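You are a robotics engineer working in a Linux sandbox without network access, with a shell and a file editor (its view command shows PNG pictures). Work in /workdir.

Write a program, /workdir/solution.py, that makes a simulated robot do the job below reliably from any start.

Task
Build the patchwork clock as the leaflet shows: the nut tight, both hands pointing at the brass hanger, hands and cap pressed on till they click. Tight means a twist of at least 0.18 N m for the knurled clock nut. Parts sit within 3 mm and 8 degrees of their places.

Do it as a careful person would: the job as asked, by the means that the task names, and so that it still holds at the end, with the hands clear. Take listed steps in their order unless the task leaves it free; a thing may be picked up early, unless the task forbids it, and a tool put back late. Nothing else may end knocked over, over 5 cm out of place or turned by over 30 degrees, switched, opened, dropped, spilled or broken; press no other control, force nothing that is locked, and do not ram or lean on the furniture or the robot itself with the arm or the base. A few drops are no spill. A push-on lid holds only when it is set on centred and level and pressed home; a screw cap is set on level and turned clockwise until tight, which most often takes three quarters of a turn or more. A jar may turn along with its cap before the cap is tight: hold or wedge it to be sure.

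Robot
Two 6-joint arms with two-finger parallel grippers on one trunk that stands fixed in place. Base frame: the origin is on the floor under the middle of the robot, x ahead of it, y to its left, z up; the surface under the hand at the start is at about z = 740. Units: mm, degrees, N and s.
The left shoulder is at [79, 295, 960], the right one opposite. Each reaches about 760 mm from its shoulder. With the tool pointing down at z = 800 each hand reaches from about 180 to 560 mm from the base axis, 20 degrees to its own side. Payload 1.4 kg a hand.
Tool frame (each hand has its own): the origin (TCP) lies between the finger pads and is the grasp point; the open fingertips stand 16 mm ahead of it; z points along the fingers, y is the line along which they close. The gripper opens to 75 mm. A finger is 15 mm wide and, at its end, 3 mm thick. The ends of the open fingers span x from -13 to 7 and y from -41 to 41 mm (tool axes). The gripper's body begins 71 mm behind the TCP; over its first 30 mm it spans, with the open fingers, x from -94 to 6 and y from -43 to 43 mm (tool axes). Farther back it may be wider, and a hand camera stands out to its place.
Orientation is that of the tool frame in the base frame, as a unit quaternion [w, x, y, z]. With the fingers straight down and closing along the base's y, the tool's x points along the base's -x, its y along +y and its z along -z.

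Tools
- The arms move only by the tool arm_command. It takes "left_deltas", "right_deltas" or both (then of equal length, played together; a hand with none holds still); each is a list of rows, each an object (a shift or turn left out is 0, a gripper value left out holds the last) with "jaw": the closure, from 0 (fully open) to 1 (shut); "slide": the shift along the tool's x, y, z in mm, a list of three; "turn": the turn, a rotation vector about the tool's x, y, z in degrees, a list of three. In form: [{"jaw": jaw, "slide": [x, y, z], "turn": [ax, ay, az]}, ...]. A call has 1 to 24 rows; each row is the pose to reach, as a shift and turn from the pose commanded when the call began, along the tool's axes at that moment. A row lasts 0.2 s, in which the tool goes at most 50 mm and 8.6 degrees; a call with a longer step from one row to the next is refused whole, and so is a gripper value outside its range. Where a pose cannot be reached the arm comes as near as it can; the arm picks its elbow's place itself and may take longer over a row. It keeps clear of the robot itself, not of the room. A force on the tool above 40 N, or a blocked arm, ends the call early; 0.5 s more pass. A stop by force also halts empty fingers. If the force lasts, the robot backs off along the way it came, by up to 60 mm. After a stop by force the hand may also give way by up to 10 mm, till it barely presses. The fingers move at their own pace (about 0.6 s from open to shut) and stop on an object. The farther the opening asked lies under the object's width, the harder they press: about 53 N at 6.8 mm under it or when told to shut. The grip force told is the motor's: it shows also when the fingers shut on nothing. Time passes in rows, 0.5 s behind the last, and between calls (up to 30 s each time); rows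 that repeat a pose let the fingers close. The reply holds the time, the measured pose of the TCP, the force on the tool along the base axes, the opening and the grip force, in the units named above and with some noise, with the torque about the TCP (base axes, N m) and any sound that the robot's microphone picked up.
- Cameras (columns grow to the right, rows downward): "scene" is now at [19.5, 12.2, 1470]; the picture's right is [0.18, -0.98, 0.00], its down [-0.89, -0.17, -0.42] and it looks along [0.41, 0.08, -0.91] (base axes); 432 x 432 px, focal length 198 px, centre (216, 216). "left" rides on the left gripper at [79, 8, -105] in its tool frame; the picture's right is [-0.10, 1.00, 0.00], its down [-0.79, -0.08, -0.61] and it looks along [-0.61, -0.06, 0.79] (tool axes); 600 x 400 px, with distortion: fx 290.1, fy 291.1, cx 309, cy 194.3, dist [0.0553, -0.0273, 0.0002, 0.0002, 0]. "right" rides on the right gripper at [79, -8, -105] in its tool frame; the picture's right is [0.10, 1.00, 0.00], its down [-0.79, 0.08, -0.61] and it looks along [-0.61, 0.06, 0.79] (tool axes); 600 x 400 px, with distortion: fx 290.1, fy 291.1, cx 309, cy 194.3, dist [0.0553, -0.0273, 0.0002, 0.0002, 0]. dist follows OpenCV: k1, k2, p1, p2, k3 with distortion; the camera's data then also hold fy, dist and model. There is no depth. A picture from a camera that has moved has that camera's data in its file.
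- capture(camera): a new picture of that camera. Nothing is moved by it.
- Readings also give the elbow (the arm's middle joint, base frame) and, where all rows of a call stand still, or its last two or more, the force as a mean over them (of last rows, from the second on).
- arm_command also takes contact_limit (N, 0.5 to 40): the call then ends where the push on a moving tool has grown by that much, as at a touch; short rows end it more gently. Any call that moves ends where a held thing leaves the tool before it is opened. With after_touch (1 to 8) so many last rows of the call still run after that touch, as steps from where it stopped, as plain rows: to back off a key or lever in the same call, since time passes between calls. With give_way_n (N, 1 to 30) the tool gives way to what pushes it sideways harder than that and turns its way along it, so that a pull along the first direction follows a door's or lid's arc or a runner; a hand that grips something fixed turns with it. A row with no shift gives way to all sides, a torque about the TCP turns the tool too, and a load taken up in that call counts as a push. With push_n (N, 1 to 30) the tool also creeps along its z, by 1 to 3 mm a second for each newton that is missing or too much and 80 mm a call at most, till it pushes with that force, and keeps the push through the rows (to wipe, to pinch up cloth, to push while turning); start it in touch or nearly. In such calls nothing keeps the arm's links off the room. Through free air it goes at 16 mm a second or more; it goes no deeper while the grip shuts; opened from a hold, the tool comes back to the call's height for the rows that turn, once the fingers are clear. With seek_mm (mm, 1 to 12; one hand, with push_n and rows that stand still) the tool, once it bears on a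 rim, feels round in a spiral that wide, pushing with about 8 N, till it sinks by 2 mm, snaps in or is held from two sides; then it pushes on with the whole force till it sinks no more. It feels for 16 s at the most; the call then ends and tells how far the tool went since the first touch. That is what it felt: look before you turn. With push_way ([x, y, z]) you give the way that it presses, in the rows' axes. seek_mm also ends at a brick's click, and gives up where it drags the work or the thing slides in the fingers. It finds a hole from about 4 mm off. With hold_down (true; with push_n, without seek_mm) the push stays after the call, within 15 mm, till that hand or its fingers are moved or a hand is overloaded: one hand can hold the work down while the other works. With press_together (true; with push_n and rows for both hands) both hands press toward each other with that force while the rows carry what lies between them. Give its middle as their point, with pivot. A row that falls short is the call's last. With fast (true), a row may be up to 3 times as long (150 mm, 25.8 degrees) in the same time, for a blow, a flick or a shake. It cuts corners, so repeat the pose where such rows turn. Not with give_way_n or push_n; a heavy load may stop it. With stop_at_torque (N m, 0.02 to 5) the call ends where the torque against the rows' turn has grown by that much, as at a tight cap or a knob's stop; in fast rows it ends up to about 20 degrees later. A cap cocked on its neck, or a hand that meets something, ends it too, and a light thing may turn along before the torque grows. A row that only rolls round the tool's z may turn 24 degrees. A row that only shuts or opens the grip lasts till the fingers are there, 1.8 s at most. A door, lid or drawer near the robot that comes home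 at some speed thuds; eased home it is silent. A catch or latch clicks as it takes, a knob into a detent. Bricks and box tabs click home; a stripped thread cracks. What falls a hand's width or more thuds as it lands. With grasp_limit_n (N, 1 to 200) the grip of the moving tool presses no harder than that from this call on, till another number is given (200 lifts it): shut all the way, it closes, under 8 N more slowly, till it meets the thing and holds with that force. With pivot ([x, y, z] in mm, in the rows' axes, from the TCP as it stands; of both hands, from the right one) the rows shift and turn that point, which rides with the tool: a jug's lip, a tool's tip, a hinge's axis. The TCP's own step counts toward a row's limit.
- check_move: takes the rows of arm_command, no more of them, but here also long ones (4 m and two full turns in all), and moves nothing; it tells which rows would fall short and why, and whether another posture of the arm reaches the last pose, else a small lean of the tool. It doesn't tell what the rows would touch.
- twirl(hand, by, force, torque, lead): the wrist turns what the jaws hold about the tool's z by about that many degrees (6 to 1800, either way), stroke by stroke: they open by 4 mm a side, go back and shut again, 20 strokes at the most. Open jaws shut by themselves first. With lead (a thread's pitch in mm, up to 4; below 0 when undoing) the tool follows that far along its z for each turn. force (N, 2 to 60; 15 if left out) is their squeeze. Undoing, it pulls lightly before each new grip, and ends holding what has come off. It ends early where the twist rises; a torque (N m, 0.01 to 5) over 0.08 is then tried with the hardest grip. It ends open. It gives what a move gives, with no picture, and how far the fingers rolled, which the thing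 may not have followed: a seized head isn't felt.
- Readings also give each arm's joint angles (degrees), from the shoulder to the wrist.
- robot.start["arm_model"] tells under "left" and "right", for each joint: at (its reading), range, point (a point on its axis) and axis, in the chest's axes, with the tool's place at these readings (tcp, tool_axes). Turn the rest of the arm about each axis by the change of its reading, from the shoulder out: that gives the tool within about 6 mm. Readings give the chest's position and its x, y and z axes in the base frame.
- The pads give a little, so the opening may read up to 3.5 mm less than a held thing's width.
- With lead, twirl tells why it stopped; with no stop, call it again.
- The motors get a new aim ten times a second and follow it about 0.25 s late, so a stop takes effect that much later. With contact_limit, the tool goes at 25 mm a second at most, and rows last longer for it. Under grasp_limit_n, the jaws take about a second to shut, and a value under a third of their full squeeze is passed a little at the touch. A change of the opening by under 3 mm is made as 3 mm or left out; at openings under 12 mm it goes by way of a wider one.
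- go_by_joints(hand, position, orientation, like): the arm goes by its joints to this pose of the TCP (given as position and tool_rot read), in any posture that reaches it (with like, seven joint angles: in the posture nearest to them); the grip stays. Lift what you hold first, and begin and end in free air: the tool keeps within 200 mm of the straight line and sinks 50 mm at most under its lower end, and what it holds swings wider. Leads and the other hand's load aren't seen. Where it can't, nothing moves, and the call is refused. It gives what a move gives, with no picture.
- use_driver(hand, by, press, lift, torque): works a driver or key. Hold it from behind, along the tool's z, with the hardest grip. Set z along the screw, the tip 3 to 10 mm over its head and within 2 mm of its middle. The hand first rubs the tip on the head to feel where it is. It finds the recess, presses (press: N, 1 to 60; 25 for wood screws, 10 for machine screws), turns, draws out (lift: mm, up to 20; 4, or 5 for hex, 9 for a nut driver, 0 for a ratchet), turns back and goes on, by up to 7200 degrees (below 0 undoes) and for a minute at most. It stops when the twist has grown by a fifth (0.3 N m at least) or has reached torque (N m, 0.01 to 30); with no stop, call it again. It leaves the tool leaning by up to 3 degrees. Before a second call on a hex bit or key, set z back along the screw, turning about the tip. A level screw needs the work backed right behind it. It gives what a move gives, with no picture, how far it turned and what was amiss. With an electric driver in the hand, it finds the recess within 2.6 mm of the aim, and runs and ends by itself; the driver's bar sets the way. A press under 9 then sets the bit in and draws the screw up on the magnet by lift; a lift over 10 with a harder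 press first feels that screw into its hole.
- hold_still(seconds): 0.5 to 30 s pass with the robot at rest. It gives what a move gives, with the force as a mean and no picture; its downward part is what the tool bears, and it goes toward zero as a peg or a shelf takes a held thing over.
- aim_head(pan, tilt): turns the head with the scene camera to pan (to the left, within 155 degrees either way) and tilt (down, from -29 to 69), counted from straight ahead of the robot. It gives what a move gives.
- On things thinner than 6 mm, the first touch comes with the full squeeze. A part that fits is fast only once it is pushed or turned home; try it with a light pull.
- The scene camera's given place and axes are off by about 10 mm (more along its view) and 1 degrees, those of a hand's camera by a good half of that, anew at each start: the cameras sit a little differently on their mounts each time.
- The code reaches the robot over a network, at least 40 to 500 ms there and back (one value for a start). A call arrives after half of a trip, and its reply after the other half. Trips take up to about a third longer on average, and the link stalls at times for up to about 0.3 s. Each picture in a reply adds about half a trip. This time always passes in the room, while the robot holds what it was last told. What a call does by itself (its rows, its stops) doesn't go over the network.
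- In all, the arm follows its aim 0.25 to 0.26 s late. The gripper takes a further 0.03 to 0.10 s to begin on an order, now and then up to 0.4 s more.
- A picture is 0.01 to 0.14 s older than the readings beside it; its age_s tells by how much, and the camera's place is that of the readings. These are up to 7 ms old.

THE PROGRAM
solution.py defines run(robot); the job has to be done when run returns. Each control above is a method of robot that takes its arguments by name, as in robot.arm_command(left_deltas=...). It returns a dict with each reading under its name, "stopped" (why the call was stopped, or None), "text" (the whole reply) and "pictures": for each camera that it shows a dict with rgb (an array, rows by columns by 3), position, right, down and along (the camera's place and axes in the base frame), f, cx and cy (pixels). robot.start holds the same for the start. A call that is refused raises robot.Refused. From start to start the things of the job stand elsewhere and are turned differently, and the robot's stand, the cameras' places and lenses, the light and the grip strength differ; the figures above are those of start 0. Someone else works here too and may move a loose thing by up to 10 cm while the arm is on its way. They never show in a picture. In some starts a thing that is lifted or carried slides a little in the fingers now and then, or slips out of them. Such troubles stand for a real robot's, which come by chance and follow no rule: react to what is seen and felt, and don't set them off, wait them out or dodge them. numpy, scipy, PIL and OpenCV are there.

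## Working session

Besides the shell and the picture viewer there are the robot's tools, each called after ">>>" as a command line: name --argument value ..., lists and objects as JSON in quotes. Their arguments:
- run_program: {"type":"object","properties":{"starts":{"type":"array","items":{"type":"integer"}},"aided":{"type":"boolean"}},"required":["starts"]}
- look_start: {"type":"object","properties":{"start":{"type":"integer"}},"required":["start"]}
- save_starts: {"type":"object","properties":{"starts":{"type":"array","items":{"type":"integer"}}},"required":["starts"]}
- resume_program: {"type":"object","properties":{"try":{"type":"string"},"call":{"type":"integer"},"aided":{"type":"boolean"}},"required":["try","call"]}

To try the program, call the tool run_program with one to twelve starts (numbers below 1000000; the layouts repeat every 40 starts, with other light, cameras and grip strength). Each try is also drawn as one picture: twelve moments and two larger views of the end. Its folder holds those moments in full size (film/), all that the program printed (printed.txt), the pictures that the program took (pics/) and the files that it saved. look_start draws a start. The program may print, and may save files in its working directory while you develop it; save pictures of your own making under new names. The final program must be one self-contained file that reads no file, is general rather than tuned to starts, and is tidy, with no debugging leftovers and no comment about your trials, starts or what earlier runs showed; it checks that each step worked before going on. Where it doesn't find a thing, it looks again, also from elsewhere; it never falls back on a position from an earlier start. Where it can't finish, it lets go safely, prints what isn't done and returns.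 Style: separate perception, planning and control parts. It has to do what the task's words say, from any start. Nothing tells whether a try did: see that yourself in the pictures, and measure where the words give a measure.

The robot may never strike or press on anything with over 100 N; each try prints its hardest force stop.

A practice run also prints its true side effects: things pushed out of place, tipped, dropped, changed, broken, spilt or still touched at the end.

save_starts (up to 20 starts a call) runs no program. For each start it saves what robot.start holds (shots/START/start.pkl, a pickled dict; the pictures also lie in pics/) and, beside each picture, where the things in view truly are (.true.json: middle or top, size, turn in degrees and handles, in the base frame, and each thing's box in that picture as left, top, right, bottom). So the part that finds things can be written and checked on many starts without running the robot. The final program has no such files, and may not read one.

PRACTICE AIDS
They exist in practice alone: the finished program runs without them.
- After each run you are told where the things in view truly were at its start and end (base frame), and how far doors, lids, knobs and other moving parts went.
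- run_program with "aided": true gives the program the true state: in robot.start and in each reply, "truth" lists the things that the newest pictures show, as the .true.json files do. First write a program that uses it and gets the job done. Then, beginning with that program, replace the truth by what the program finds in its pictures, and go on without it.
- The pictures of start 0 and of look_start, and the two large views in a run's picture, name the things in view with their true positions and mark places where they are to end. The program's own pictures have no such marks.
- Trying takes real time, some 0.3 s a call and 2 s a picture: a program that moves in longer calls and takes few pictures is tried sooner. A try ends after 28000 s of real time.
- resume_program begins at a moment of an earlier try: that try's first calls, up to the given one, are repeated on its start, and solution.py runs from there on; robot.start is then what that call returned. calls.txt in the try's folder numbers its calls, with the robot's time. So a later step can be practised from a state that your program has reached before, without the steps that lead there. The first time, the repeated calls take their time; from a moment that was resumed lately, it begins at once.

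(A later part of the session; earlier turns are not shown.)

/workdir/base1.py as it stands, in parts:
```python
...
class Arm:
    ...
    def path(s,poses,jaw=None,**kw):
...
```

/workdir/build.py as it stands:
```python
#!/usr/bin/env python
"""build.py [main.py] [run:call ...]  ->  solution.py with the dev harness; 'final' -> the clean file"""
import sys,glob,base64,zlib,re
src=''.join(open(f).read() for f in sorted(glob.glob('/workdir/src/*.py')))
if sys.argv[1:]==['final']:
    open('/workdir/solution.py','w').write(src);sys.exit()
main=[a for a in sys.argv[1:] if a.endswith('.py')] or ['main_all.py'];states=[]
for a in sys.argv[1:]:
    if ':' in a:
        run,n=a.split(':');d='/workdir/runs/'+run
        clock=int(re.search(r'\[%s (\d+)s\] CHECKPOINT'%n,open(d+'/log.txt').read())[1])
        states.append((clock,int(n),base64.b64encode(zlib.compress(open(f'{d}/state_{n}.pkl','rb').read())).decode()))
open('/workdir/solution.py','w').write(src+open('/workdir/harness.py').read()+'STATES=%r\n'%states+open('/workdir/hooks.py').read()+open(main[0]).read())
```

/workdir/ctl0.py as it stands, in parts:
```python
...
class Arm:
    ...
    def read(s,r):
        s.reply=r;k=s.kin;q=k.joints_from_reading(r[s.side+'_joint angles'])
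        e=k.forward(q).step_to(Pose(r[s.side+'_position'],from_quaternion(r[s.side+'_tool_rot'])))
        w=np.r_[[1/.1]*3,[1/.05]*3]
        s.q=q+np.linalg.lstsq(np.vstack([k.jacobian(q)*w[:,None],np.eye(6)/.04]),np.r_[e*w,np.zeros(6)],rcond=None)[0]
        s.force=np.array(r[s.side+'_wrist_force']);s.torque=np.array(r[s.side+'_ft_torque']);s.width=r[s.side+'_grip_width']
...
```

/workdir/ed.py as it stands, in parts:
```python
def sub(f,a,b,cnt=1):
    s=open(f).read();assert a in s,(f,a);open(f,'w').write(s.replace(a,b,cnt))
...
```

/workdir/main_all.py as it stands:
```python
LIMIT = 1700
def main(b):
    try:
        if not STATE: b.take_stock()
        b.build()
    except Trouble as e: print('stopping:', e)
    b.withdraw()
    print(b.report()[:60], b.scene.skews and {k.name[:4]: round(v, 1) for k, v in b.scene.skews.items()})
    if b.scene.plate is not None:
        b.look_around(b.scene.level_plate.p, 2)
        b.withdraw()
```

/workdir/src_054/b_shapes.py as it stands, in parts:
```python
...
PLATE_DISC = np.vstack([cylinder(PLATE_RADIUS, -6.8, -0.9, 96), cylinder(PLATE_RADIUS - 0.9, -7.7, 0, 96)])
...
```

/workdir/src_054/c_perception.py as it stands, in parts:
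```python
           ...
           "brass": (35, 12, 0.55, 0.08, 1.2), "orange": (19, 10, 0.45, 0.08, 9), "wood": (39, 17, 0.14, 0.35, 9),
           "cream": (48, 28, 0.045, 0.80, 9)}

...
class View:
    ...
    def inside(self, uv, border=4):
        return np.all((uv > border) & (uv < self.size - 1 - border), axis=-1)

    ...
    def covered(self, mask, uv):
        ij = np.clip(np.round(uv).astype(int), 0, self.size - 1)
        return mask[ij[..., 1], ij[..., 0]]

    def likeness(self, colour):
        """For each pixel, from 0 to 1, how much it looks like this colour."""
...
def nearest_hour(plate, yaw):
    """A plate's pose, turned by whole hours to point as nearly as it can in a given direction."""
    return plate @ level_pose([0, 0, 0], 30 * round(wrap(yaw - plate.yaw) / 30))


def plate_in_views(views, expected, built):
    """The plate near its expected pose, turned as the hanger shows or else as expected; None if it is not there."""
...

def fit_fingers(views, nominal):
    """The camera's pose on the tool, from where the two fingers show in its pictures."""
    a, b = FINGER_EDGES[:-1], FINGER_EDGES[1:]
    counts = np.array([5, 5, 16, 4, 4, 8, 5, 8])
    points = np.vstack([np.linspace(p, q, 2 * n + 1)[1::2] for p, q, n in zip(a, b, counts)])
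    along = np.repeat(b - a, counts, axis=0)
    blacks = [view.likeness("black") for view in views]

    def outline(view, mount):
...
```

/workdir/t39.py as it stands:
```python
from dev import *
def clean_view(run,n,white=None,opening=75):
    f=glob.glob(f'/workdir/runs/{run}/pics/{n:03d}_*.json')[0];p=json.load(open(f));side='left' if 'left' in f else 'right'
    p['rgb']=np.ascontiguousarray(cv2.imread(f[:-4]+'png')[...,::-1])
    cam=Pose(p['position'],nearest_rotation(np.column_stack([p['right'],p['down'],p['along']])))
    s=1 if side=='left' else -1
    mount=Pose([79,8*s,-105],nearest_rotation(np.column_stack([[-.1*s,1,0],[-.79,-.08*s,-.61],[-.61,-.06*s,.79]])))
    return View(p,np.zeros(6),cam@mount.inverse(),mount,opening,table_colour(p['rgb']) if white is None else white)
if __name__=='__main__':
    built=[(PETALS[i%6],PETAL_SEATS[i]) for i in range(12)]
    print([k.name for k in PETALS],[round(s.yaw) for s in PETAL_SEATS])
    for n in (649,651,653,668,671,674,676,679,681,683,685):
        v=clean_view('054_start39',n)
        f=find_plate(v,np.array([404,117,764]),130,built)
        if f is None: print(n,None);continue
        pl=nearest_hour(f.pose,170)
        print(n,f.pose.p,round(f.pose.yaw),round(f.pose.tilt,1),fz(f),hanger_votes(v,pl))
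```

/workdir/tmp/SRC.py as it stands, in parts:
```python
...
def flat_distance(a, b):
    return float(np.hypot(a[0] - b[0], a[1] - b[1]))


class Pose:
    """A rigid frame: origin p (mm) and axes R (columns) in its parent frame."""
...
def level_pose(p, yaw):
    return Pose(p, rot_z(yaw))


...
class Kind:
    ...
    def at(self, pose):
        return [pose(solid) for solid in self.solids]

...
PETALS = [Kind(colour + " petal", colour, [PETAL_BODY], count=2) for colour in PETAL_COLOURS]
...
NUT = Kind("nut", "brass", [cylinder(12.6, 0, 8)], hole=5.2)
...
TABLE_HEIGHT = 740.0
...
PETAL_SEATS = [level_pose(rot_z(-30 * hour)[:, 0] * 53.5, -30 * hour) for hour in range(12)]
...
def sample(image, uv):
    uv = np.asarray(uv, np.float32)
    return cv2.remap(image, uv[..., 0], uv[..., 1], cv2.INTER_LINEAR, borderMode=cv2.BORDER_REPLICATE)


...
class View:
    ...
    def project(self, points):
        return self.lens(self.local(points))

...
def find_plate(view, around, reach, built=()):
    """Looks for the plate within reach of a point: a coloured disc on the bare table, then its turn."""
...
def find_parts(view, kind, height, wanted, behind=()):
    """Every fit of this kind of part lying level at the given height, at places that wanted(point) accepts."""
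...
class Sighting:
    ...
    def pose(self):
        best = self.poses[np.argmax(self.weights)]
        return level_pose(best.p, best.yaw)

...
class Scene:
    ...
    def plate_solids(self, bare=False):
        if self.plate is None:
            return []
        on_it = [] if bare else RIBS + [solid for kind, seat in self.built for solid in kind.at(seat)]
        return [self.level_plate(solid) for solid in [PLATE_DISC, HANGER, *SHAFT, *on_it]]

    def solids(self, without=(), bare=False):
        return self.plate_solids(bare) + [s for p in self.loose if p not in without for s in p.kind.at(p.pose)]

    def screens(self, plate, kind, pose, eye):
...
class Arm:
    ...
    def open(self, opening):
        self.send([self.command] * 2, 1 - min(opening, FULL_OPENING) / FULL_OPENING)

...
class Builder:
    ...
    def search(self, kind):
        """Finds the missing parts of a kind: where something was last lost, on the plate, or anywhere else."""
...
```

```bash
cd /workdir && cat > t39b.py <<'EOF'
from t39 import *
built=[(PETALS[i%6],PETAL_SEATS[i]) for i in range(12)]
pts=np.array([[x, y, -2] for x in (104, 109, 114, 119) for y in (-7, 7)])
for n in (668,671,674,676,681,683,685):
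    v=clean_view('054_start39',n)
    f=find_plate(v,np.array([404,117,764]),130,built)
    uv=v.project(f.pose(pts))
    print(n,' '.join('(%.0f %.2f %.2f)'%tuple(h) for h in sample(v.hsv,uv[None])[0]))
EOF
python t39b.py; grep -n "plate_in_views\|hanger_votes\|find_plate\|nearest_hour\|\"brass\"" src/*.py; sed -n 125,205p src/f_task.py; for s in 32 33 34 35 36 37 38 66 69 100 101; do echo "== $s"; cat runs/054_start$s/printed.txt; echo; done; df -h /workdir | tail -1
```

```text
668 (42 0.67 1.18) (42 0.67 1.19) (43 0.63 1.24) (42 0.63 1.22) (42 0.61 1.21) (43 0.63 1.22) (43 0.60 1.20) (42 0.50 1.14)
671 (44 0.54 1.27) (42 0.47 1.20) (43 0.46 1.24) (42 0.45 1.19) (42 0.50 1.22) (42 0.38 1.21) (43 0.43 1.26) (42 0.27 1.14)
674 (38 0.72 1.02) (37 0.73 0.99) (39 0.68 1.10) (38 0.71 1.06) (39 0.67 1.09) (39 0.68 1.08) (40 0.52 1.07) (38 0.57 1.04)
676 (45 0.60 1.37) (46 0.60 1.37) (45 0.58 1.38) (45 0.57 1.39) (45 0.57 1.38) (45 0.57 1.38) (45 0.52 1.37) (45 0.42 1.25)
681 (42 0.66 1.19) (41 0.66 1.18) (43 0.62 1.25) (43 0.63 1.21) (43 0.60 1.24) (43 0.62 1.25) (43 0.60 1.21) (42 0.49 1.11)
683 (43 0.55 1.26) (42 0.50 1.19) (43 0.45 1.24) (42 0.46 1.20) (43 0.48 1.26) (42 0.41 1.18) (43 0.42 1.26) (42 0.27 1.13)
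685 (45 0.59 1.37) (46 0.59 1.37) (45 0.58 1.39) (46 0.59 1.38) (45 0.57 1.39) (46 0.56 1.39) (45 0.52 1.35) (44 0.40 1.30)
src/b_shapes.py:57:NUT = Kind("nut", "brass", [cylinder(12.6, 0, 8)], hole=5.2)
src/c_perception.py:7:           "brass": (35, 12, 0.55, 0.08, 1.2), "orange": (19, 10, 0.45, 0.08, 9), "wood": (39, 17, 0.14, 0.35, 9),
src/c_perception.py:307:    like = {colour: view.likeness(colour) for colour in {"wood", "dark", "brass"} | {k.colour for k, _ in petals}}
src/c_perception.py:317:            Feature(HANGER, like["brass"], hidden | view.mask([pose(PLATE_DISC)], 3), 4)]
src/c_perception.py:331:def find_plate(view, around, reach, built=()):
src/c_perception.py:346:    marks = [("brass", np.array([[x, y, -2] for x in (103, 110, 117) for y in (-7, 7)]))]
src/c_perception.py:370:def hanger_votes(view, plate):
src/c_perception.py:375:    return ((2 * sample(view.likeness("brass"), uv) - 1) * seen).mean(1)
src/c_perception.py:378:def nearest_hour(plate, yaw):
src/c_perception.py:383:def plate_in_views(views, expected, built):
src/c_perception.py:385:    fits = [(view, fit) for view in views for fit in [find_plate(view, expected.p, 130, built)] if fit]
src/c_perception.py:388:    plate = nearest_hour(max(fits, key=lambda sighting: sighting[1].points)[1].pose, expected.yaw)
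src/c_perception.py:389:    votes = sum(hanger_votes(view, nearest_hour(fit.pose, plate.yaw)) for view, fit in fits) + 0.5 * np.eye(12)[0]
src/f_task.py:158:        found = [find_plate(view, [450, 0], 320) for arm in self.arms for view in views[arm]]
src/f_task.py:168:            fit = find_plate(view, scene.plate.p, 130)
src/f_task.py:170:                fit.pose = nearest_hour(fit.pose, scene.plate.yaw)
src/f_task.py:177:        hanger = sum(hanger_votes(view, fit.pose) for _, view, fit in agreeing).argmax()
src/f_task.py:268:            plate = plate_in_views(views, scene.plate, scene.built)
        return views

    def sweep(self, arm, shift=0.0):
        """Pictures of this arm's half of the table, from its lookouts or from a little inboard and below them."""
        return self.look_from(arm, [arm.kin.mirroring(q).shifted([0, arm.kin.sign * shift, -shift]) for q in LOOKOUTS])

    def take_stock(self):
        """Looks over the table, calibrates both arms on the plate and lists the parts."""
        scene, views = self.scene, {}
        self.withdraw()
        for arm in self.arms:
            views[arm] = self.sweep(arm)
            if not views[arm]:
                raise Trouble(f"the {arm.side} arm can't look over the table")
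            arm.white = np.median([table_colour(view.raw) for view in views[arm]], axis=0)
            arm.mount = fit_fingers(sorted(views[arm], key=lambda view: view.tool.R[2, 2])[:4], arm.mount)
            views[arm] = [View(v.picture, v.reading, v.tool, arm.mount, v.opening, arm.white) for v in views[arm]]
        for _ in range(3):
            if self.calibrate(views):
                break
            views = {arm: self.sweep(arm, 35) for arm in self.arms}
        else:
            raise Trouble("the plate is nowhere to be seen")
        views = [view for arm in self.arms for view in views[arm]]
        scene.tape, scene.spread = find_tape(views), scene.plate(cylinder(PLATE_RADIUS, 0, 0, 12))
        self.list_parts(views, KINDS)

    def calibrate(self, views):
        """Finds the plate in each arm's pictures and adds more of it; tells whether these agree on the arms' errors.

        The arm that looks first also looks last, so that it shows if the plate is moved in between.
        """
        scene, shots, sightings = self.scene, [], []
        found = [find_plate(view, [450, 0], 320) for arm in self.arms for view in views[arm]]
        if not any(found):
            return False
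        scene.plate = max(filter(None, found), key=lambda fit: fit.points).pose
        for arm in self.arms[::-1]:
            poses = view_poses(scene, arm, scene.level_plate.p, (260, 330, 400, 470), 25)
            shots += [(arm, tool) for tool in varied(poses, 6, lambda tool, q: q * [2, 1, 1, 1, 1.5, 0.5])]
        for arm, tool in shots + shots[2:3]:
            views[arm] += self.look_from(arm, [tool])
        for arm, view in ((arm, view) for arm in self.arms for view in views[arm]):
            fit = find_plate(view, scene.plate.p, 130)
            if fit and fit.agreement > 0.6 and fit.visible > 0.5:
                fit.pose = nearest_hour(fit.pose, scene.plate.yaw)
                sightings.append((arm, view, fit))
        models, plate, agreeing = calibrate(self.arms, sightings)
        if (len(agreeing) < len(sightings) - 1 or any((abs(kin.offsets) > 7 * kin.OFFSET_SPREADS).any() for kin in models)
                or any(sum(arm is seen_by for seen_by, _, _ in agreeing) < 4 for arm in self.arms)
                or any(view is views[self.arms[-1]][-1] for _, view, _ in set(sightings) - set(agreeing))):
            return False
        hanger = sum(hanger_votes(view, fit.pose) for _, view, fit in agreeing).argmax()
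        scene.plate = plate @ Pose(R=PETAL_SEATS[hanger].R)
        for arm, kin in zip(self.arms, models):
            arm.kin = kin
            for view in views[arm]:
                view.place(kin.forward(view.reading + kin.offsets), arm.mount)
        return True

    def list_parts(self, views, kinds):
        """Adds the surest sightings of these kinds to the loose parts; doubtful ones get a closer look first."""
        scene, doubts = self.scene, dict.fromkeys(kinds, 0)

        def behind(kind):
            return scene.plate_solids() + scene.decoys(kind)

        def is_new(seen):
            return scene.missing(seen.kind) and all(flat_distance(seen.pose.p, part.pose.p) > 20 for part in scene.loose)

        for sighting in filter(is_new, gather_sightings(views, kinds, scene.level_plate, behind)):
            kind, candidates = sighting.kind, [sighting]
            if not sighting.is_sure and doubts[kind] < 3:
                doubts[kind] += 1
                closer = self.look_around(sighting.pose.p)
                candidates = gather_sightings(views + closer, [kind], scene.level_plate, behind)
            for seen in filter(is_new, candidates):
                if seen.is_sure:
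                    scene.loose.append(Part(kind, seen.pose))
                    scene.spread = np.vstack([scene.spread, seen.pose.p])

== 32
the yellow petal has moved; trying again
the clock is built

== 33
the clock is built

== 34
something is in the way of the left hand; trying again
the yellow petal does not go onto its rib; trying again
the yellow petal does not go onto its rib; trying again
the green petal has moved; trying again
the clock is built

== 35
the yellow petal does not go onto its rib; trying again
the red petal has moved; trying again
the clock is built

== 36
the clock is built

== 37
something is in the way of the left hand; trying again
the purple petal does not seem to sit in its place; trying again
the clock is built

== 38
the yellow petal does not go onto its rib; trying again
the clock is built

== 66
the red petal is no longer there; trying again
the yellow petal has moved; trying again
the clock is built

== 69
the clock is built

== 100
the plate is not where it was; trying again
the clock is built

== 101
the clock is built

/dev/vda        252G   25G   58G  30% /
```

```bash
cd /workdir && grep -n "in the way of" -B28 -A6 src/e_control.py | head -120; cat > t39c.py <<'EOF'
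from t39 import *
for n in (668,671,674,676,681,683,685,688):
    v=clean_view('054_start39',n)
    r=find_parts(v,NUT,TABLE_HEIGHT,lambda p: flat_distance(p,np.array([404,117,0]))<170 and flat_distance(p,np.array([404,117,0]))>105)
    print(n,[(f.pose.p,fz(f),sample(v.hsv,v.project(f.pose(np.array([[9,0,8],[-9,0,8],[0,9,8]])))[None])[0].round(2).tolist()) for f in r])
EOF
python t39c.py
```

```text
211-        return turns, rates
212-
213-    def misses(self, point, place):
214-        """For each joint, its share in how far a point on the tool would miss a place if the shoulder lowered it."""
215-        turns, rates = self.trims(point, place)
216-        lowering = rates[:, self.SHOULDER] / rates[2, self.SHOULDER]
217-        return abs(turns) * np.linalg.norm(rates - np.outer(lowering, rates[2]), axis=0)
218-
219-    def poise(self, point, place, gaps, tolerance, retreat=UP):
220-        """Hovers so that the shoulder alone will land a point of the tool on a place.
221-
222-        gaps: the least and the greatest height over it; retreat: the way in which there is room to back off.
223-        """
224-        learnt = self.bias.copy(), self.step_lag.copy()
225-        for leeway in [0] * 5 + [0.3, 0.3, 0.6, 1, 1.5, 1.5]:
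226-            turns, rates = self.trims(point, place)
227-            drop = -rates[2, self.SHOULDER]
228-            gap, ways = turns[self.SHOULDER] * drop, np.zeros(6)
229-            if gaps[0] - leeway <= gap and min(gap, self.tool(point)[2] - place[2]) <= gaps[1] + leeway:
230-                ways = np.where(np.asarray(retreat) @ rates > 0, -1.0, 1.0)
231-                ways *= self.misses(point, place) > tolerance + leeway
232-                if not ways.any():
233-                    return
234-            else:
235-                turns[self.SHOULDER] -= np.mean(gaps) / drop
236-                ways[self.SHOULDER] = np.sign(turns[self.SHOULDER])
237-            self.step(turns * abs(ways), ways)
238-        self.bias, self.step_lag = learnt
239:        raise Trouble(f"something is in the way of the {self.side} hand")
240-
241-    def sink(self, point, height):
242-        """Lowers a point on the tool to a height, or against what stops it, by the shoulder alone."""
243-        here, start = self.tool(point), self.slack
244-        self.way = np.eye(6)[self.SHOULDER]
245-        start += self.way * (self.friction() + self.lag)
668 [(array([294.49,  50.01, 740.  ]), 'ag 0.87 n 48 vis 0.75', [[36.02000045776367, 0.7900000214576721, 0.7599999904632568], [37.060001373291016, 0.7699999809265137, 0.8399999737739563], [36.93000030517578, 0.7699999809265137, 0.8299999833106995]])]
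671 []
674 [(array([282.54,  52.25, 740.  ]), 'ag 0.84 n 38 vis 1.00', [[36.900001525878906, 0.7200000286102295, 0.9700000286102295], [37.70000076293945, 0.6899999976158142, 0.9900000095367432], [38.08000183105469, 0.7099999785423279, 1.0199999809265137]]), (array([365.91,  -6.2 , 740.  ]), 'ag 0.71 n 32 vis 1.00', [[38.02000045776367, 0.6800000071525574, 1.059999942779541], [38.72999954223633, 0.6200000047683716, 1.0800000429153442], [36.900001525878906, 0.7300000190734863, 0.9900000095367432]])]
676 [(array([297.27,  51.07, 740.  ]), 'ag 0.93 n 78 vis 1.00', [[37.52000045776367, 0.7400000095367432, 1.0499999523162842], [38.439998626708984, 0.7300000190734863, 1.0700000524520874], [38.83000183105469, 0.7099999785423279, 1.0800000429153442]])]
681 [(array([294.42,  48.81, 740.  ]), 'ag 0.81 n 51 vis 0.86', [[35.959999084472656, 0.7699999809265137, 0.7699999809265137], [36.08000183105469, 0.7599999904632568, 0.8299999833106995], [36.56999969482422, 0.7599999904632568, 0.8299999833106995]])]
683 []
685 [(array([295.23,  49.82, 740.  ]), 'ag 0.94 n 80 vis 1.00', [[37.970001220703125, 0.7200000286102295, 1.0800000429153442], [39.04999923706055, 0.7099999785423279, 1.100000023841858], [38.22999954223633, 0.7099999785423279, 1.090000033378601]])]
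688 [(array([294.81,  49.17, 740.  ]), 'ag 0.84 n 53 vis 0.86', [[36.65999984741211, 0.7900000214576721, 0.7599999904632568], [36.689998626708984, 0.75, 0.8399999737739563], [36.470001220703125, 0.7699999809265137, 0.8299999833106995]])]
```

```bash
cd /workdir && cat ed.py && sed -n 120,140p src/d_planning.py && grep -n "def decoys" -A8 src/d_planning.py && python - <<'EOF'
import re
p='/workdir/src/c_perception.py';s=open(p).read()
old=s[s.index('def hanger_votes'):s.index('def nearest_hour')]
new='''def hour_votes(view, plate, points, colour, hidden):
    """For each of the twelve hours by which a plate's pose may be off, how well points on the plate show a colour."""
    uv = view.project(plate(np.array([points @ seat.R.T for seat in PETAL_SEATS])))
    seen = view.inside(uv) & ~view.covered(hidden, uv)
    return ((2 * sample(view.likeness(colour), uv) - 1) * seen).mean(1)


def hanger_votes(view, plate, others=()):
    """For each of the twelve hours, how much brass shows beyond the rim; others: solids that are not the hanger."""
    points = np.array([[x, y, -2] for x in (104, 109, 114, 119) for y in (-7, 7)])
    return hour_votes(view, plate, points, "brass or its gleam", view.hidden([plate(PLATE_DISC), *others]))


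def petal_votes(view, plate, built):
    """For each of the twelve hours, how many of the seated petals show their colours if the hanger is there."""
    points, hidden = np.array([[x, y, 11] for x in (0, 15) for y in (-5, 5)]), view.hidden()
    return sum(hour_votes(view, plate, seat(points), kind.colour, hidden) for kind, seat in built if kind.is_petal)


'''
s=s.replace(old,new)
old=s[s.index('def plate_in_views'):s.index('def fit_fingers')]
new='''def plate_in_views(views, expected, built, others):
    """The plate near its expected pose, turned as hanger and petals show or else as expected; None if it is not there."""
    fits = [(view, fit) for view in views for fit in [find_plate(view, expected.p, 130, built)] if fit]
    if not fits:
        return None
    plate = nearest_hour(max(fits, key=lambda sighting: sighting[1].points)[1].pose, expected.yaw)
    votes = 0.5 * np.eye(12)[0]
    for view, fit in fits:
        pose = nearest_hour(fit.pose, plate.yaw)
        votes += hanger_votes(view, pose, others) + 0.3 * petal_votes(view, pose, built)
    return plate @ Pose(R=PETAL_SEATS[votes.argmax()].R)


'''
s=s.replace(old,new)
s=s.replace('''"cream": (48, 28, 0.045, 0.80, 9)}''','''"cream": (48, 28, 0.045, 0.80, 9), "brass or its gleam": (36, 12, 0.40, 0.08, 9)}''')
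open(p,'w').write(s)
EOF
grep -n "PETAL_BODY =\|PETAL_SEATS =\|PETAL_OUTLINE" -A2 src/b_shapes.py
```

```text
def sub(f,a,b,cnt=1):
    s=open(f).read();assert a in s,(f,a);open(f,'w').write(s.replace(a,b,cnt))
def between(f,a,b,new):
    s=open(f).read();i=s.index(a);j=s.index(b,i) if b else len(s);open(f,'w').write(s[:i]+new+s[j:])
A,B,C,D,E,F=['/workdir/src/'+n for n in ('a_geometry.py','b_shapes.py','c_perception.py','d_planning.py','e_control.py','f_task.py')]
        """The kinds that are not yet in place and, where they should be, fast."""
        return [kind for kind in KINDS if self.free_seats(kind) or (kind in FASTENERS and kind not in self.fast)]

    def doubtful(self):
        """The built parts that could still come off or be set right: the last on the shaft, or the petals, last first."""
        on_shaft = [(kind, seat) for kind, seat in self.built if not kind.is_petal]
        return on_shaft[-1:] or self.built[::-1]

    def decoys(self, kind):
        """The solids on the table against which this kind's outline does not show."""
        return [self.tape(solid) for solid in TAPE] if self.tape and kind.colour == "yellow" else []

    def alike(self, kind):
        """The solids of the known things that have this kind's colour."""
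        placed = [(k, self.level_plate @ seat) for k, seat in self.built] + [(p.kind, p.pose) for p in self.loose]
        fixed = [self.level_plate(solid) for solid in (HANGER, *SHAFT)] + self.decoys(kind)
        return fixed + [solid for k, pose in placed if k.colour == kind.colour for solid in k.at(pose)]

    def free_spots(self, part, reserved=()):
        """Places between the things seen on the table that leave room around this part and the reserved places."""
        front = self.tape(self.tape.inverse()(self.spread) * [0, 1, 0] + [36, 0, 0]) if self.tape else self.spread
128:    def decoys(self, kind):
129-        """The solids on the table against which this kind's outline does not show."""
130-        return [self.tape(solid) for solid in TAPE] if self.tape and kind.colour == "yellow" else []
131-
132-    def alike(self, kind):
133-        """The solids of the known things that have this kind's colour."""
134-        placed = [(k, self.level_plate @ seat) for k, seat in self.built] + [(p.kind, p.pose) for p in self.loose]
135-        fixed = [self.level_plate(solid) for solid in (HANGER, *SHAFT)] + self.decoys(kind)
136-        return fixed + [solid for k, pose in placed if k.colour == kind.colour for solid in k.at(pose)]
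51:PETAL_OUTLINE = np.array(mirrored([(-29.45, 5.8), (18.7, 18.65), (23.4, 16.9), (27.2, 11.7), (29.45, 3.8)]))
52:PETAL_BODY = np.vstack([prism(PETAL_OUTLINE, 0, 10.5), prism(0.4 * PETAL_OUTLINE, 11.5, 12)])
53-PETAL_COLOURS = ("red", "yellow", "green", "blue", "purple", "pink")
54-PETALS = [Kind(colour + " petal", colour, [PETAL_BODY], count=2) for colour in PETAL_COLOURS]
--
72:PETAL_SEATS = [level_pose(rot_z(-30 * hour)[:, 0] * 53.5, -30 * hour) for hour in range(12)]
73-SHAFT_STEPS = [(1.2, 50.5), (2.25, 45.5), (3.25, 37.5), (4.9, 28.7)]        # the radius and the top of each
74-SHAFT = [cylinder(radius, 0, top, 12) for radius, top in SHAFT_STEPS]
```

```bash
cd /workdir && python - <<'EOF'
from ed import *
sub(D,'''    def solids(self, without=(), bare=False):
        return self.plate_solids(bare) + [s for p in self.loose if p not in without for s in p.kind.at(p.pose)]
''','''    def loose_solids(self, without=()):
        return [solid for part in self.loose if part not in without for solid in part.kind.at(part.pose)]

    def solids(self, without=(), bare=False):
        return self.plate_solids(bare) + self.loose_solids(without)
''')
sub(F,'plate_in_views(views, scene.plate, scene.built)','plate_in_views(views, scene.plate, scene.built, scene.loose_solids())')
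EOF
cat > t39d.py <<'EOF'
from t39 import *
built=[(PETALS[i%6],PETAL_SEATS[i]) for i in range(12)]
nut=NUT.at(level_pose([295,50,740],0))
for ns in ((649,651,653),(668,671,674),(679,681,683),(688,690,693),(699,701,704)):
    vs=[clean_view('054_start39',n) for n in ns]
    print(ns,[[round(plate_in_views(vs,level_pose([404,117,764],y),built,o).yaw) for y in (-100,-160,80,20)] for o in (nut,[])])
    f=find_plate(vs[1],np.array([404,117,764]),130,built);pl=nearest_hour(f.pose,-100)
    print(hanger_votes(vs[1],pl),petal_votes(vs[1],pl,built))
EOF
python t39d.py; ls runs | tr '\n' ' '; ls tmp/stock_*.pkl | wc -l
```

```text
(649, 651, 653) [[-82, -82, -82, -82], [-82, -82, -82, -82]]
[-1.   -1.   -0.25  0.    0.   -0.25 -1.   -1.   -0.25 -1.   -1.    0.63] [-12.   -12.   -12.   -12.   -12.    11.29 -12.   -12.   -12.   -12.   -12.    11.29]
(668, 671, 674) [[-100, -100, -100, -100], [-100, -100, -100, -100]]
[ 0.27 -1.    0.17 -1.   -1.   -1.   -1.   -1.   -1.   -0.75 -0.75 -0.75] [ 11.18 -12.   -12.   -12.   -12.   -12.    11.18 -12.   -12.   -12.   -12.   -12.  ]
(679, 681, 683) [[-100, -100, -100, -100], [-100, -100, -100, -100]]
[ 0.96 -1.    0.17  0.    0.    0.   -1.   -1.   -0.5  -1.   -1.   -1.  ] [ 11.32 -12.   -12.   -12.   -12.   -12.    11.32 -12.   -12.   -12.   -12.   -12.  ]
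(688, 690, 693) [[-100, -100, -100, -100], [-100, -100, -100, -100]]
[ 0.21 -1.    0.07 -1.   -1.   -1.   -1.   -1.   -1.   -0.75 -0.75 -0.75] [ 11.37 -12.   -12.   -12.   -12.   -12.    11.37 -12.   -12.   -12.   -12.   -12.  ]
(699, 701, 704) [[-100, -100, -100, -100], [-100, -100, -100, -100]]
[ 0.27 -1.    0.08 -1.   -1.   -1.   -1.   -1.   -1.   -0.75 -0.75 -0.75] [ 11.27 -12.   -12.   -12.   -12.   -11.83  11.27 -12.   -12.   -12.   -12.   -11.83]
002_start1 003_start0 004_start1 004_start7 005_start7 006_start7 007_start7 008_start7 009_start7 010_start7 011_start7 012_start7 013_start7 014_start7 015_start7 016_start7 017_start7 018_start7 019_start7 020_start7 021_start7 022_start7 023_start7 024_start7 025_start7 026_start7 027_start7 028_start7 029_start7 030_start7 031_start7 032_start0 032_start1 033_start0 033_start1 033_start17 033_start2 034_start0 034_start1 034_start10 034_start11 034_start17 034_start2 034_start3 034_start4 034_start5 034_start6 034_start8 034_start9 035_start0 036_start0 036_start1 036_start10 036_start12 036_start15 036_start2 036_start3 036_start4 036_start5 036_start6 036_start8 036_start9 037_start1 037_start10 037_start11 037_start12 037_start15 037_start2 037_start3 037_start4 037_start5 037_start7 037_start8 037_start9 038_start0 038_start13 038_start14 038_start15 038_start16 038_start17 038_start18 038_start19 038_start2 038_start4 038_start5 038_start6 039_start15 040_start1 040_start10 040_start12 040_start13 040_start14 040_start15 040_start17 040_start18 040_start19 040_start3 040_start5 040_start9 041_start1 041_start10 041_start12 041_start13 041_start14 041_start15 041_start17 041_start18 041_start19 041_start3 041_start5 041_start9 042_start40 042_start42 042_start43 042_start44 042_start45 042_start46 042_start47 042_start48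 042_start51 042_start54 042_start56 042_start57 043_start42 044_start42 045_start42 046_start17 046_start56 046_start81 046_start82 046_start85 046_start89 046_start90 046_start92 046_start93 046_start95 046_start98 046_start99 047_start82 048_start82 049_start20 049_start21 049_start22 049_start23 049_start24 049_start25 049_start26 049_start27 049_start28 049_start29 049_start30 049_start31 050_start26 050_start29 051_start26 052_start26 053_start26 054_start100 054_start101 054_start32 054_start33 054_start34 054_start35 054_start36 054_start37 054_start38 054_start39 054_start66 054_start69 24
```

```bash
cd /workdir && cat > t39e.py <<'EOF'
from t39 import *
from multiprocessing import Pool
def one(d):
    run=os.path.basename(d)
    ns=sorted(int(_re.search(r'/(\d+)_',f)[1]) for f in glob.glob(d+'/pics/*.png') if 'scene' not in f)
    if len(ns)<30: return run,None
    ns=sorted(set(ns))[:31];old=new=0;ref=None;cnt=0
    for n in ns[8:]:
        try: v=clean_view(run,n)
        except Exception as e: continue
        f=find_plate(v,[450,0] if ref is None else ref.p,320 if ref is None else 130)
        if not f or f.agreement<0.6 or f.visible<0.5: continue
        ref=ref or f.pose;pl=nearest_hour(f.pose,ref.yaw);cnt+=1
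        points = np.array([[x, y, -2] for x in (104, 109, 114, 119) for y in (-7, 7)])
        old=old+hour_votes(v,pl,points,'brass',v.hidden([pl(PLATE_DISC)]));new=new+hanger_votes(v,pl)
    if not cnt: return run,None
    return run,cnt,old.argmax(),new.argmax(),np.sort(old)[-2:],np.sort(new)[-2:]
if __name__=='__main__':
    for r in Pool(2).imap(one,sorted(glob.glob('runs/054_*')+glob.glob('runs/049_*')+glob.glob('runs/046_*'))): print(*r,flush=True)
EOF
time python t39e.py
```

```text
multiprocessing.pool.RemoteTraceback: 
"""
Traceback (most recent call last):
  File "/workdir/t39e.py", line 5, in one
    ns=sorted(int(_re.search(r'/(\d+)_',f)[1]) for f in glob.glob(d+'/pics/*.png') if 'scene' not in f)
  File "/workdir/t39e.py", line 5, in <genexpr>
    ns=sorted(int(_re.search(r'/(\d+)_',f)[1]) for f in glob.glob(d+'/pics/*.png') if 'scene' not in f)
                  ^^^
NameError: name '_re' is not defined. Did you mean: 're'?
"""

The above exception was the direct cause of the following exception:

Traceback (most recent call last):
  File "/workdir/t39e.py", line 19, in <module>
    for r in Pool(2).imap(one,sorted(glob.glob('runs/054_*')+glob.glob('runs/049_*')+glob.glob('runs/046_*'))): print(*r,flush=True)
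             ~~~~~~~~~~~~^^^^^^^^^^^^^^^^^^^^^^^^^^^^^^^^^^^^^^^^^^^^^^^^^^^^^^^^^^^^^^^^^^^^^^^^^^^^^^^^^^^^^
NameError: name '_re' is not defined

real	0m0.985s
user	0m1.049s
sys	0m0.123s
```

```bash
cd /workdir && sed -i 's/_re.search/re.search/' t39e.py && time python t39e.py
```

```text
046_start17 None
046_start56 None
046_start81 None
046_start82 None
046_start85 None
046_start89 None
046_start90 None
046_start92 None
046_start93 None
046_start95 None
046_start98 None
046_start99 None
049_start20 None
049_start21 None
049_start22 None
049_start23 None
049_start24 None
049_start25 None
049_start26 None
049_start27 None
049_start28 None
049_start29 None
049_start30 None
049_start31 None
054_start100 None
054_start101 None
054_start32 None
054_start33 None
054_start34 None
054_start35 None
054_start36 None
054_start37 None
054_start38 None
054_start39 None
054_start66 None
054_start69 None
real	0m1.685s
user	0m1.751s
sys	0m0.139s
```

```bash
cd /workdir && ls runs/054_start32/pics | head -20 | tr '\n' ' '; ls runs/054_start32/pics/*.png | wc -l; ls runs/049_start20 runs/049_start20/pics | head -20; python - <<'EOF'
from t39 import *
d='runs/054_start32'
ns=sorted(int(re.search(r'/(\d+)_\w+\.png',f)[1]) for f in glob.glob(d+'/pics/*.png') if 'scene' not in f) if 're' in dir() else None
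print(ns and ns[:40])
EOF
```

```text
000_left.json 000_left.png 000_right.json 000_right.png 000_scene.json 000_scene.png 008_left.json 008_left.png 010_left.json 010_left.png 013_left.json 013_left.png 015_left.json 015_left.png 018_left.json 018_left.png 020_left.json 020_left.png 023_left.json 023_left.png 237
runs/049_start20:
calls.txt
film
film.png
pics
printed.txt
solution.py

runs/049_start20/pics:
000_left.json
000_left.png
000_right.json
000_right.png
000_scene.json
000_scene.png
008_left.json
008_left.png
010_left.json
010_left.png
013_left.json
[0, 0, 8, 10, 13, 15, 18, 20, 23, 25, 28, 31, 37, 39, 42, 44, 47, 49, 52, 54, 57, 60, 63, 65, 68, 70, 74, 77, 83, 85, 88, 92, 95, 98, 104, 109, 111, 119, 125, 129]
```

```bash
cd /workdir && sed -i "s#r'/(\\\\d+)_',f#r'pics/(\\\\d+)_',f#" t39e.py && grep -n "re.search" t39e.py && time python t39e.py
```

```text
5:    ns=sorted(int(re.search(r'pics/(\d+)_',f)[1]) for f in glob.glob(d+'/pics/*.png') if 'scene' not in f)
046_start17 13 0 0 [-5.5   6.15] [-5.5   8.59]
046_start56 10 0 0 [-6.62  2.99] [-6.62  6.54]
046_start81 14 0 0 [-8.62  3.11] [-8.62  6.69]
046_start82 12 10 10 [-7.5  -2.83] [-7.5   1.92]
046_start85 13 5 5 [-8.25  3.59] [-8.25  5.37]
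046_start89 13 0 0 [-7.62  5.52] [-7.62  7.86]
046_start90 13 0 0 [-8.5   3.81] [-8.5   6.02]
046_start92 11 4 4 [-4.75  3.67] [-4.75  6.31]
046_start93 11 1 1 [-5.62  4.98] [-5.62  7.02]
046_start95 12 0 0 [-7.88  3.34] [-7.88  6.45]
046_start98 14 0 0 [-8.12  5.02] [-8.12  8.27]
046_start99 9 0 0 [-4.88  3.34] [-4.88  5.48]
049_start20 12 11 11 [-7.    3.71] [-7.    5.15]
049_start21 11 0 0 [-7.25  3.79] [-7.25  6.15]
049_start22 13 0 0 [-8.88  1.86] [-8.88  5.43]
049_start23 8 0 0 [-5.38  0.98] [-5.38  3.36]
049_start24 12 0 0 [-7.   6.5] [-7.    8.34]
049_start25 12 0 0 [-7.25  0.72] [-7.25  4.72]
049_start26 12 0 0 [-8.62  0.2 ] [-8.62  4.22]
049_start27 11 6 6 [-6.    1.44] [-6.    5.12]
049_start28 14 0 0 [-10.     6.22] [-10.    9.1]
049_start29 12 6 6 [-7.    2.45] [-7.    4.44]
049_start30 12 0 0 [-7.    4.34] [-7.    6.83]
049_start31 11 0 0 [-6.25  4.25] [-6.25  6.36]
054_start100 13 11 11 [-7.5   5.02] [-7.5   6.06]
054_start101 12 8 8 [-7.5   2.17] [-7.5   4.43]
054_start32 14 1 1 [-8.25  0.97] [-8.24  4.54]
054_start33 15 0 0 [-10.25   6.72] [-10.25   8.82]
054_start34 12 0 0 [-6.12  2.2 ] [-6.12  6.16]
054_start35 11 0 0 [-6.88  3.21] [-6.88  6.62]
054_start36 11 0 0 [-6.88  1.63] [-6.88  4.29]
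054_start37 13 0 0 [-8.62  5.87] [-8.62  7.92]
054_start38 14 0 0 [-9.62  5.  ] [-9.62  8.84]
054_start39 14 0 0 [-8.75  6.  ] [-8.75  8.11]
054_start66 12 0 0 [-7.88  2.68] [-7.87  4.93]
054_start69 13 0 0 [-7.88  7.24] [-7.88 10.34]
real	1m49.199s
user	3m23.215s
sys	0m1.991s
```

```bash
cd /workdir && python lint.py | grep -v "unused local"; ./build.py final && awk 'length>124' solution.py | head; wc -l solution.py; diff <(cat src_054/*.py) solution.py; cp -r src src_055; python -c "import solution"
```

```text
unused: []
unknown attrs: []
2930 solution.py
351c351
<            "cream": (48, 28, 0.045, 0.80, 9)}
---
>            "cream": (48, 28, 0.045, 0.80, 9), "brass or its gleam": (36, 12, 0.40, 0.08, 9)}
713,715c713,714
< def hanger_votes(view, plate):
<     """For each of the twelve hours of a plate's pose, how much brass shows beyond the rim."""
<     points = np.array([[x, y, -2] for x in (104, 109, 114, 119) for y in (-7, 7)])
---
> def hour_votes(view, plate, points, colour, hidden):
>     """For each of the twelve hours by which a plate's pose may be off, how well points on the plate show a colour."""
717,718c716,729
<     seen = view.inside(uv) & ~view.covered(view.hidden([plate(PLATE_DISC)]), uv)
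<     return ((2 * sample(view.likeness("brass"), uv) - 1) * seen).mean(1)
---
>     seen = view.inside(uv) & ~view.covered(hidden, uv)
>     return ((2 * sample(view.likeness(colour), uv) - 1) * seen).mean(1)
> 
> 
> def hanger_votes(view, plate, others=()):
>     """For each of the twelve hours, how much brass shows beyond the rim; others: solids that are not the hanger."""
>     points = np.array([[x, y, -2] for x in (104, 109, 114, 119) for y in (-7, 7)])
>     return hour_votes(view, plate, points, "brass or its gleam", view.hidden([plate(PLATE_DISC), *others]))
> 
> 
> def petal_votes(view, plate, built):
>     """For each of the twelve hours, how many of the seated petals show their colours if the hanger is there."""
>     points, hidden = np.array([[x, y, 11] for x in (0, 15) for y in (-5, 5)]), view.hidden()
>     return sum(hour_votes(view, plate, seat(points), kind.colour, hidden) for kind, seat in built if kind.is_petal)
726,727c737,738
< def plate_in_views(views, expected, built):
<     """The plate near its expected pose, turned as the hanger shows or else as expected; None if it is not there."""
---
> def plate_in_views(views, expected, built, others):
>     """The plate near its expected pose, turned as hanger and petals show or else as expected; None if it is not there."""
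732c743,746
<     votes = sum(hanger_votes(view, nearest_hour(fit.pose, plate.yaw)) for view, fit in fits) + 0.5 * np.eye(12)[0]
---
>     votes = 0.5 * np.eye(12)[0]
>     for view, fit in fits:
>         pose = nearest_hour(fit.pose, plate.yaw)
>         votes += hanger_votes(view, pose, others) + 0.3 * petal_votes(view, pose, built)
1153a1168,1170
>     def loose_solids(self, without=()):
>         return [solid for part in self.loose if part not in without for solid in part.kind.at(part.pose)]
> 
1155c1172
<         return self.plate_solids(bare) + [s for p in self.loose if p not in without for s in p.kind.at(p.pose)]
---
>         return self.plate_solids(bare) + self.loose_solids(without)
2286c2303
<             plate = plate_in_views(views, scene.plate, scene.built)
---
>             plate = plate_in_views(views, scene.plate, scene.built, scene.loose_solids())
```

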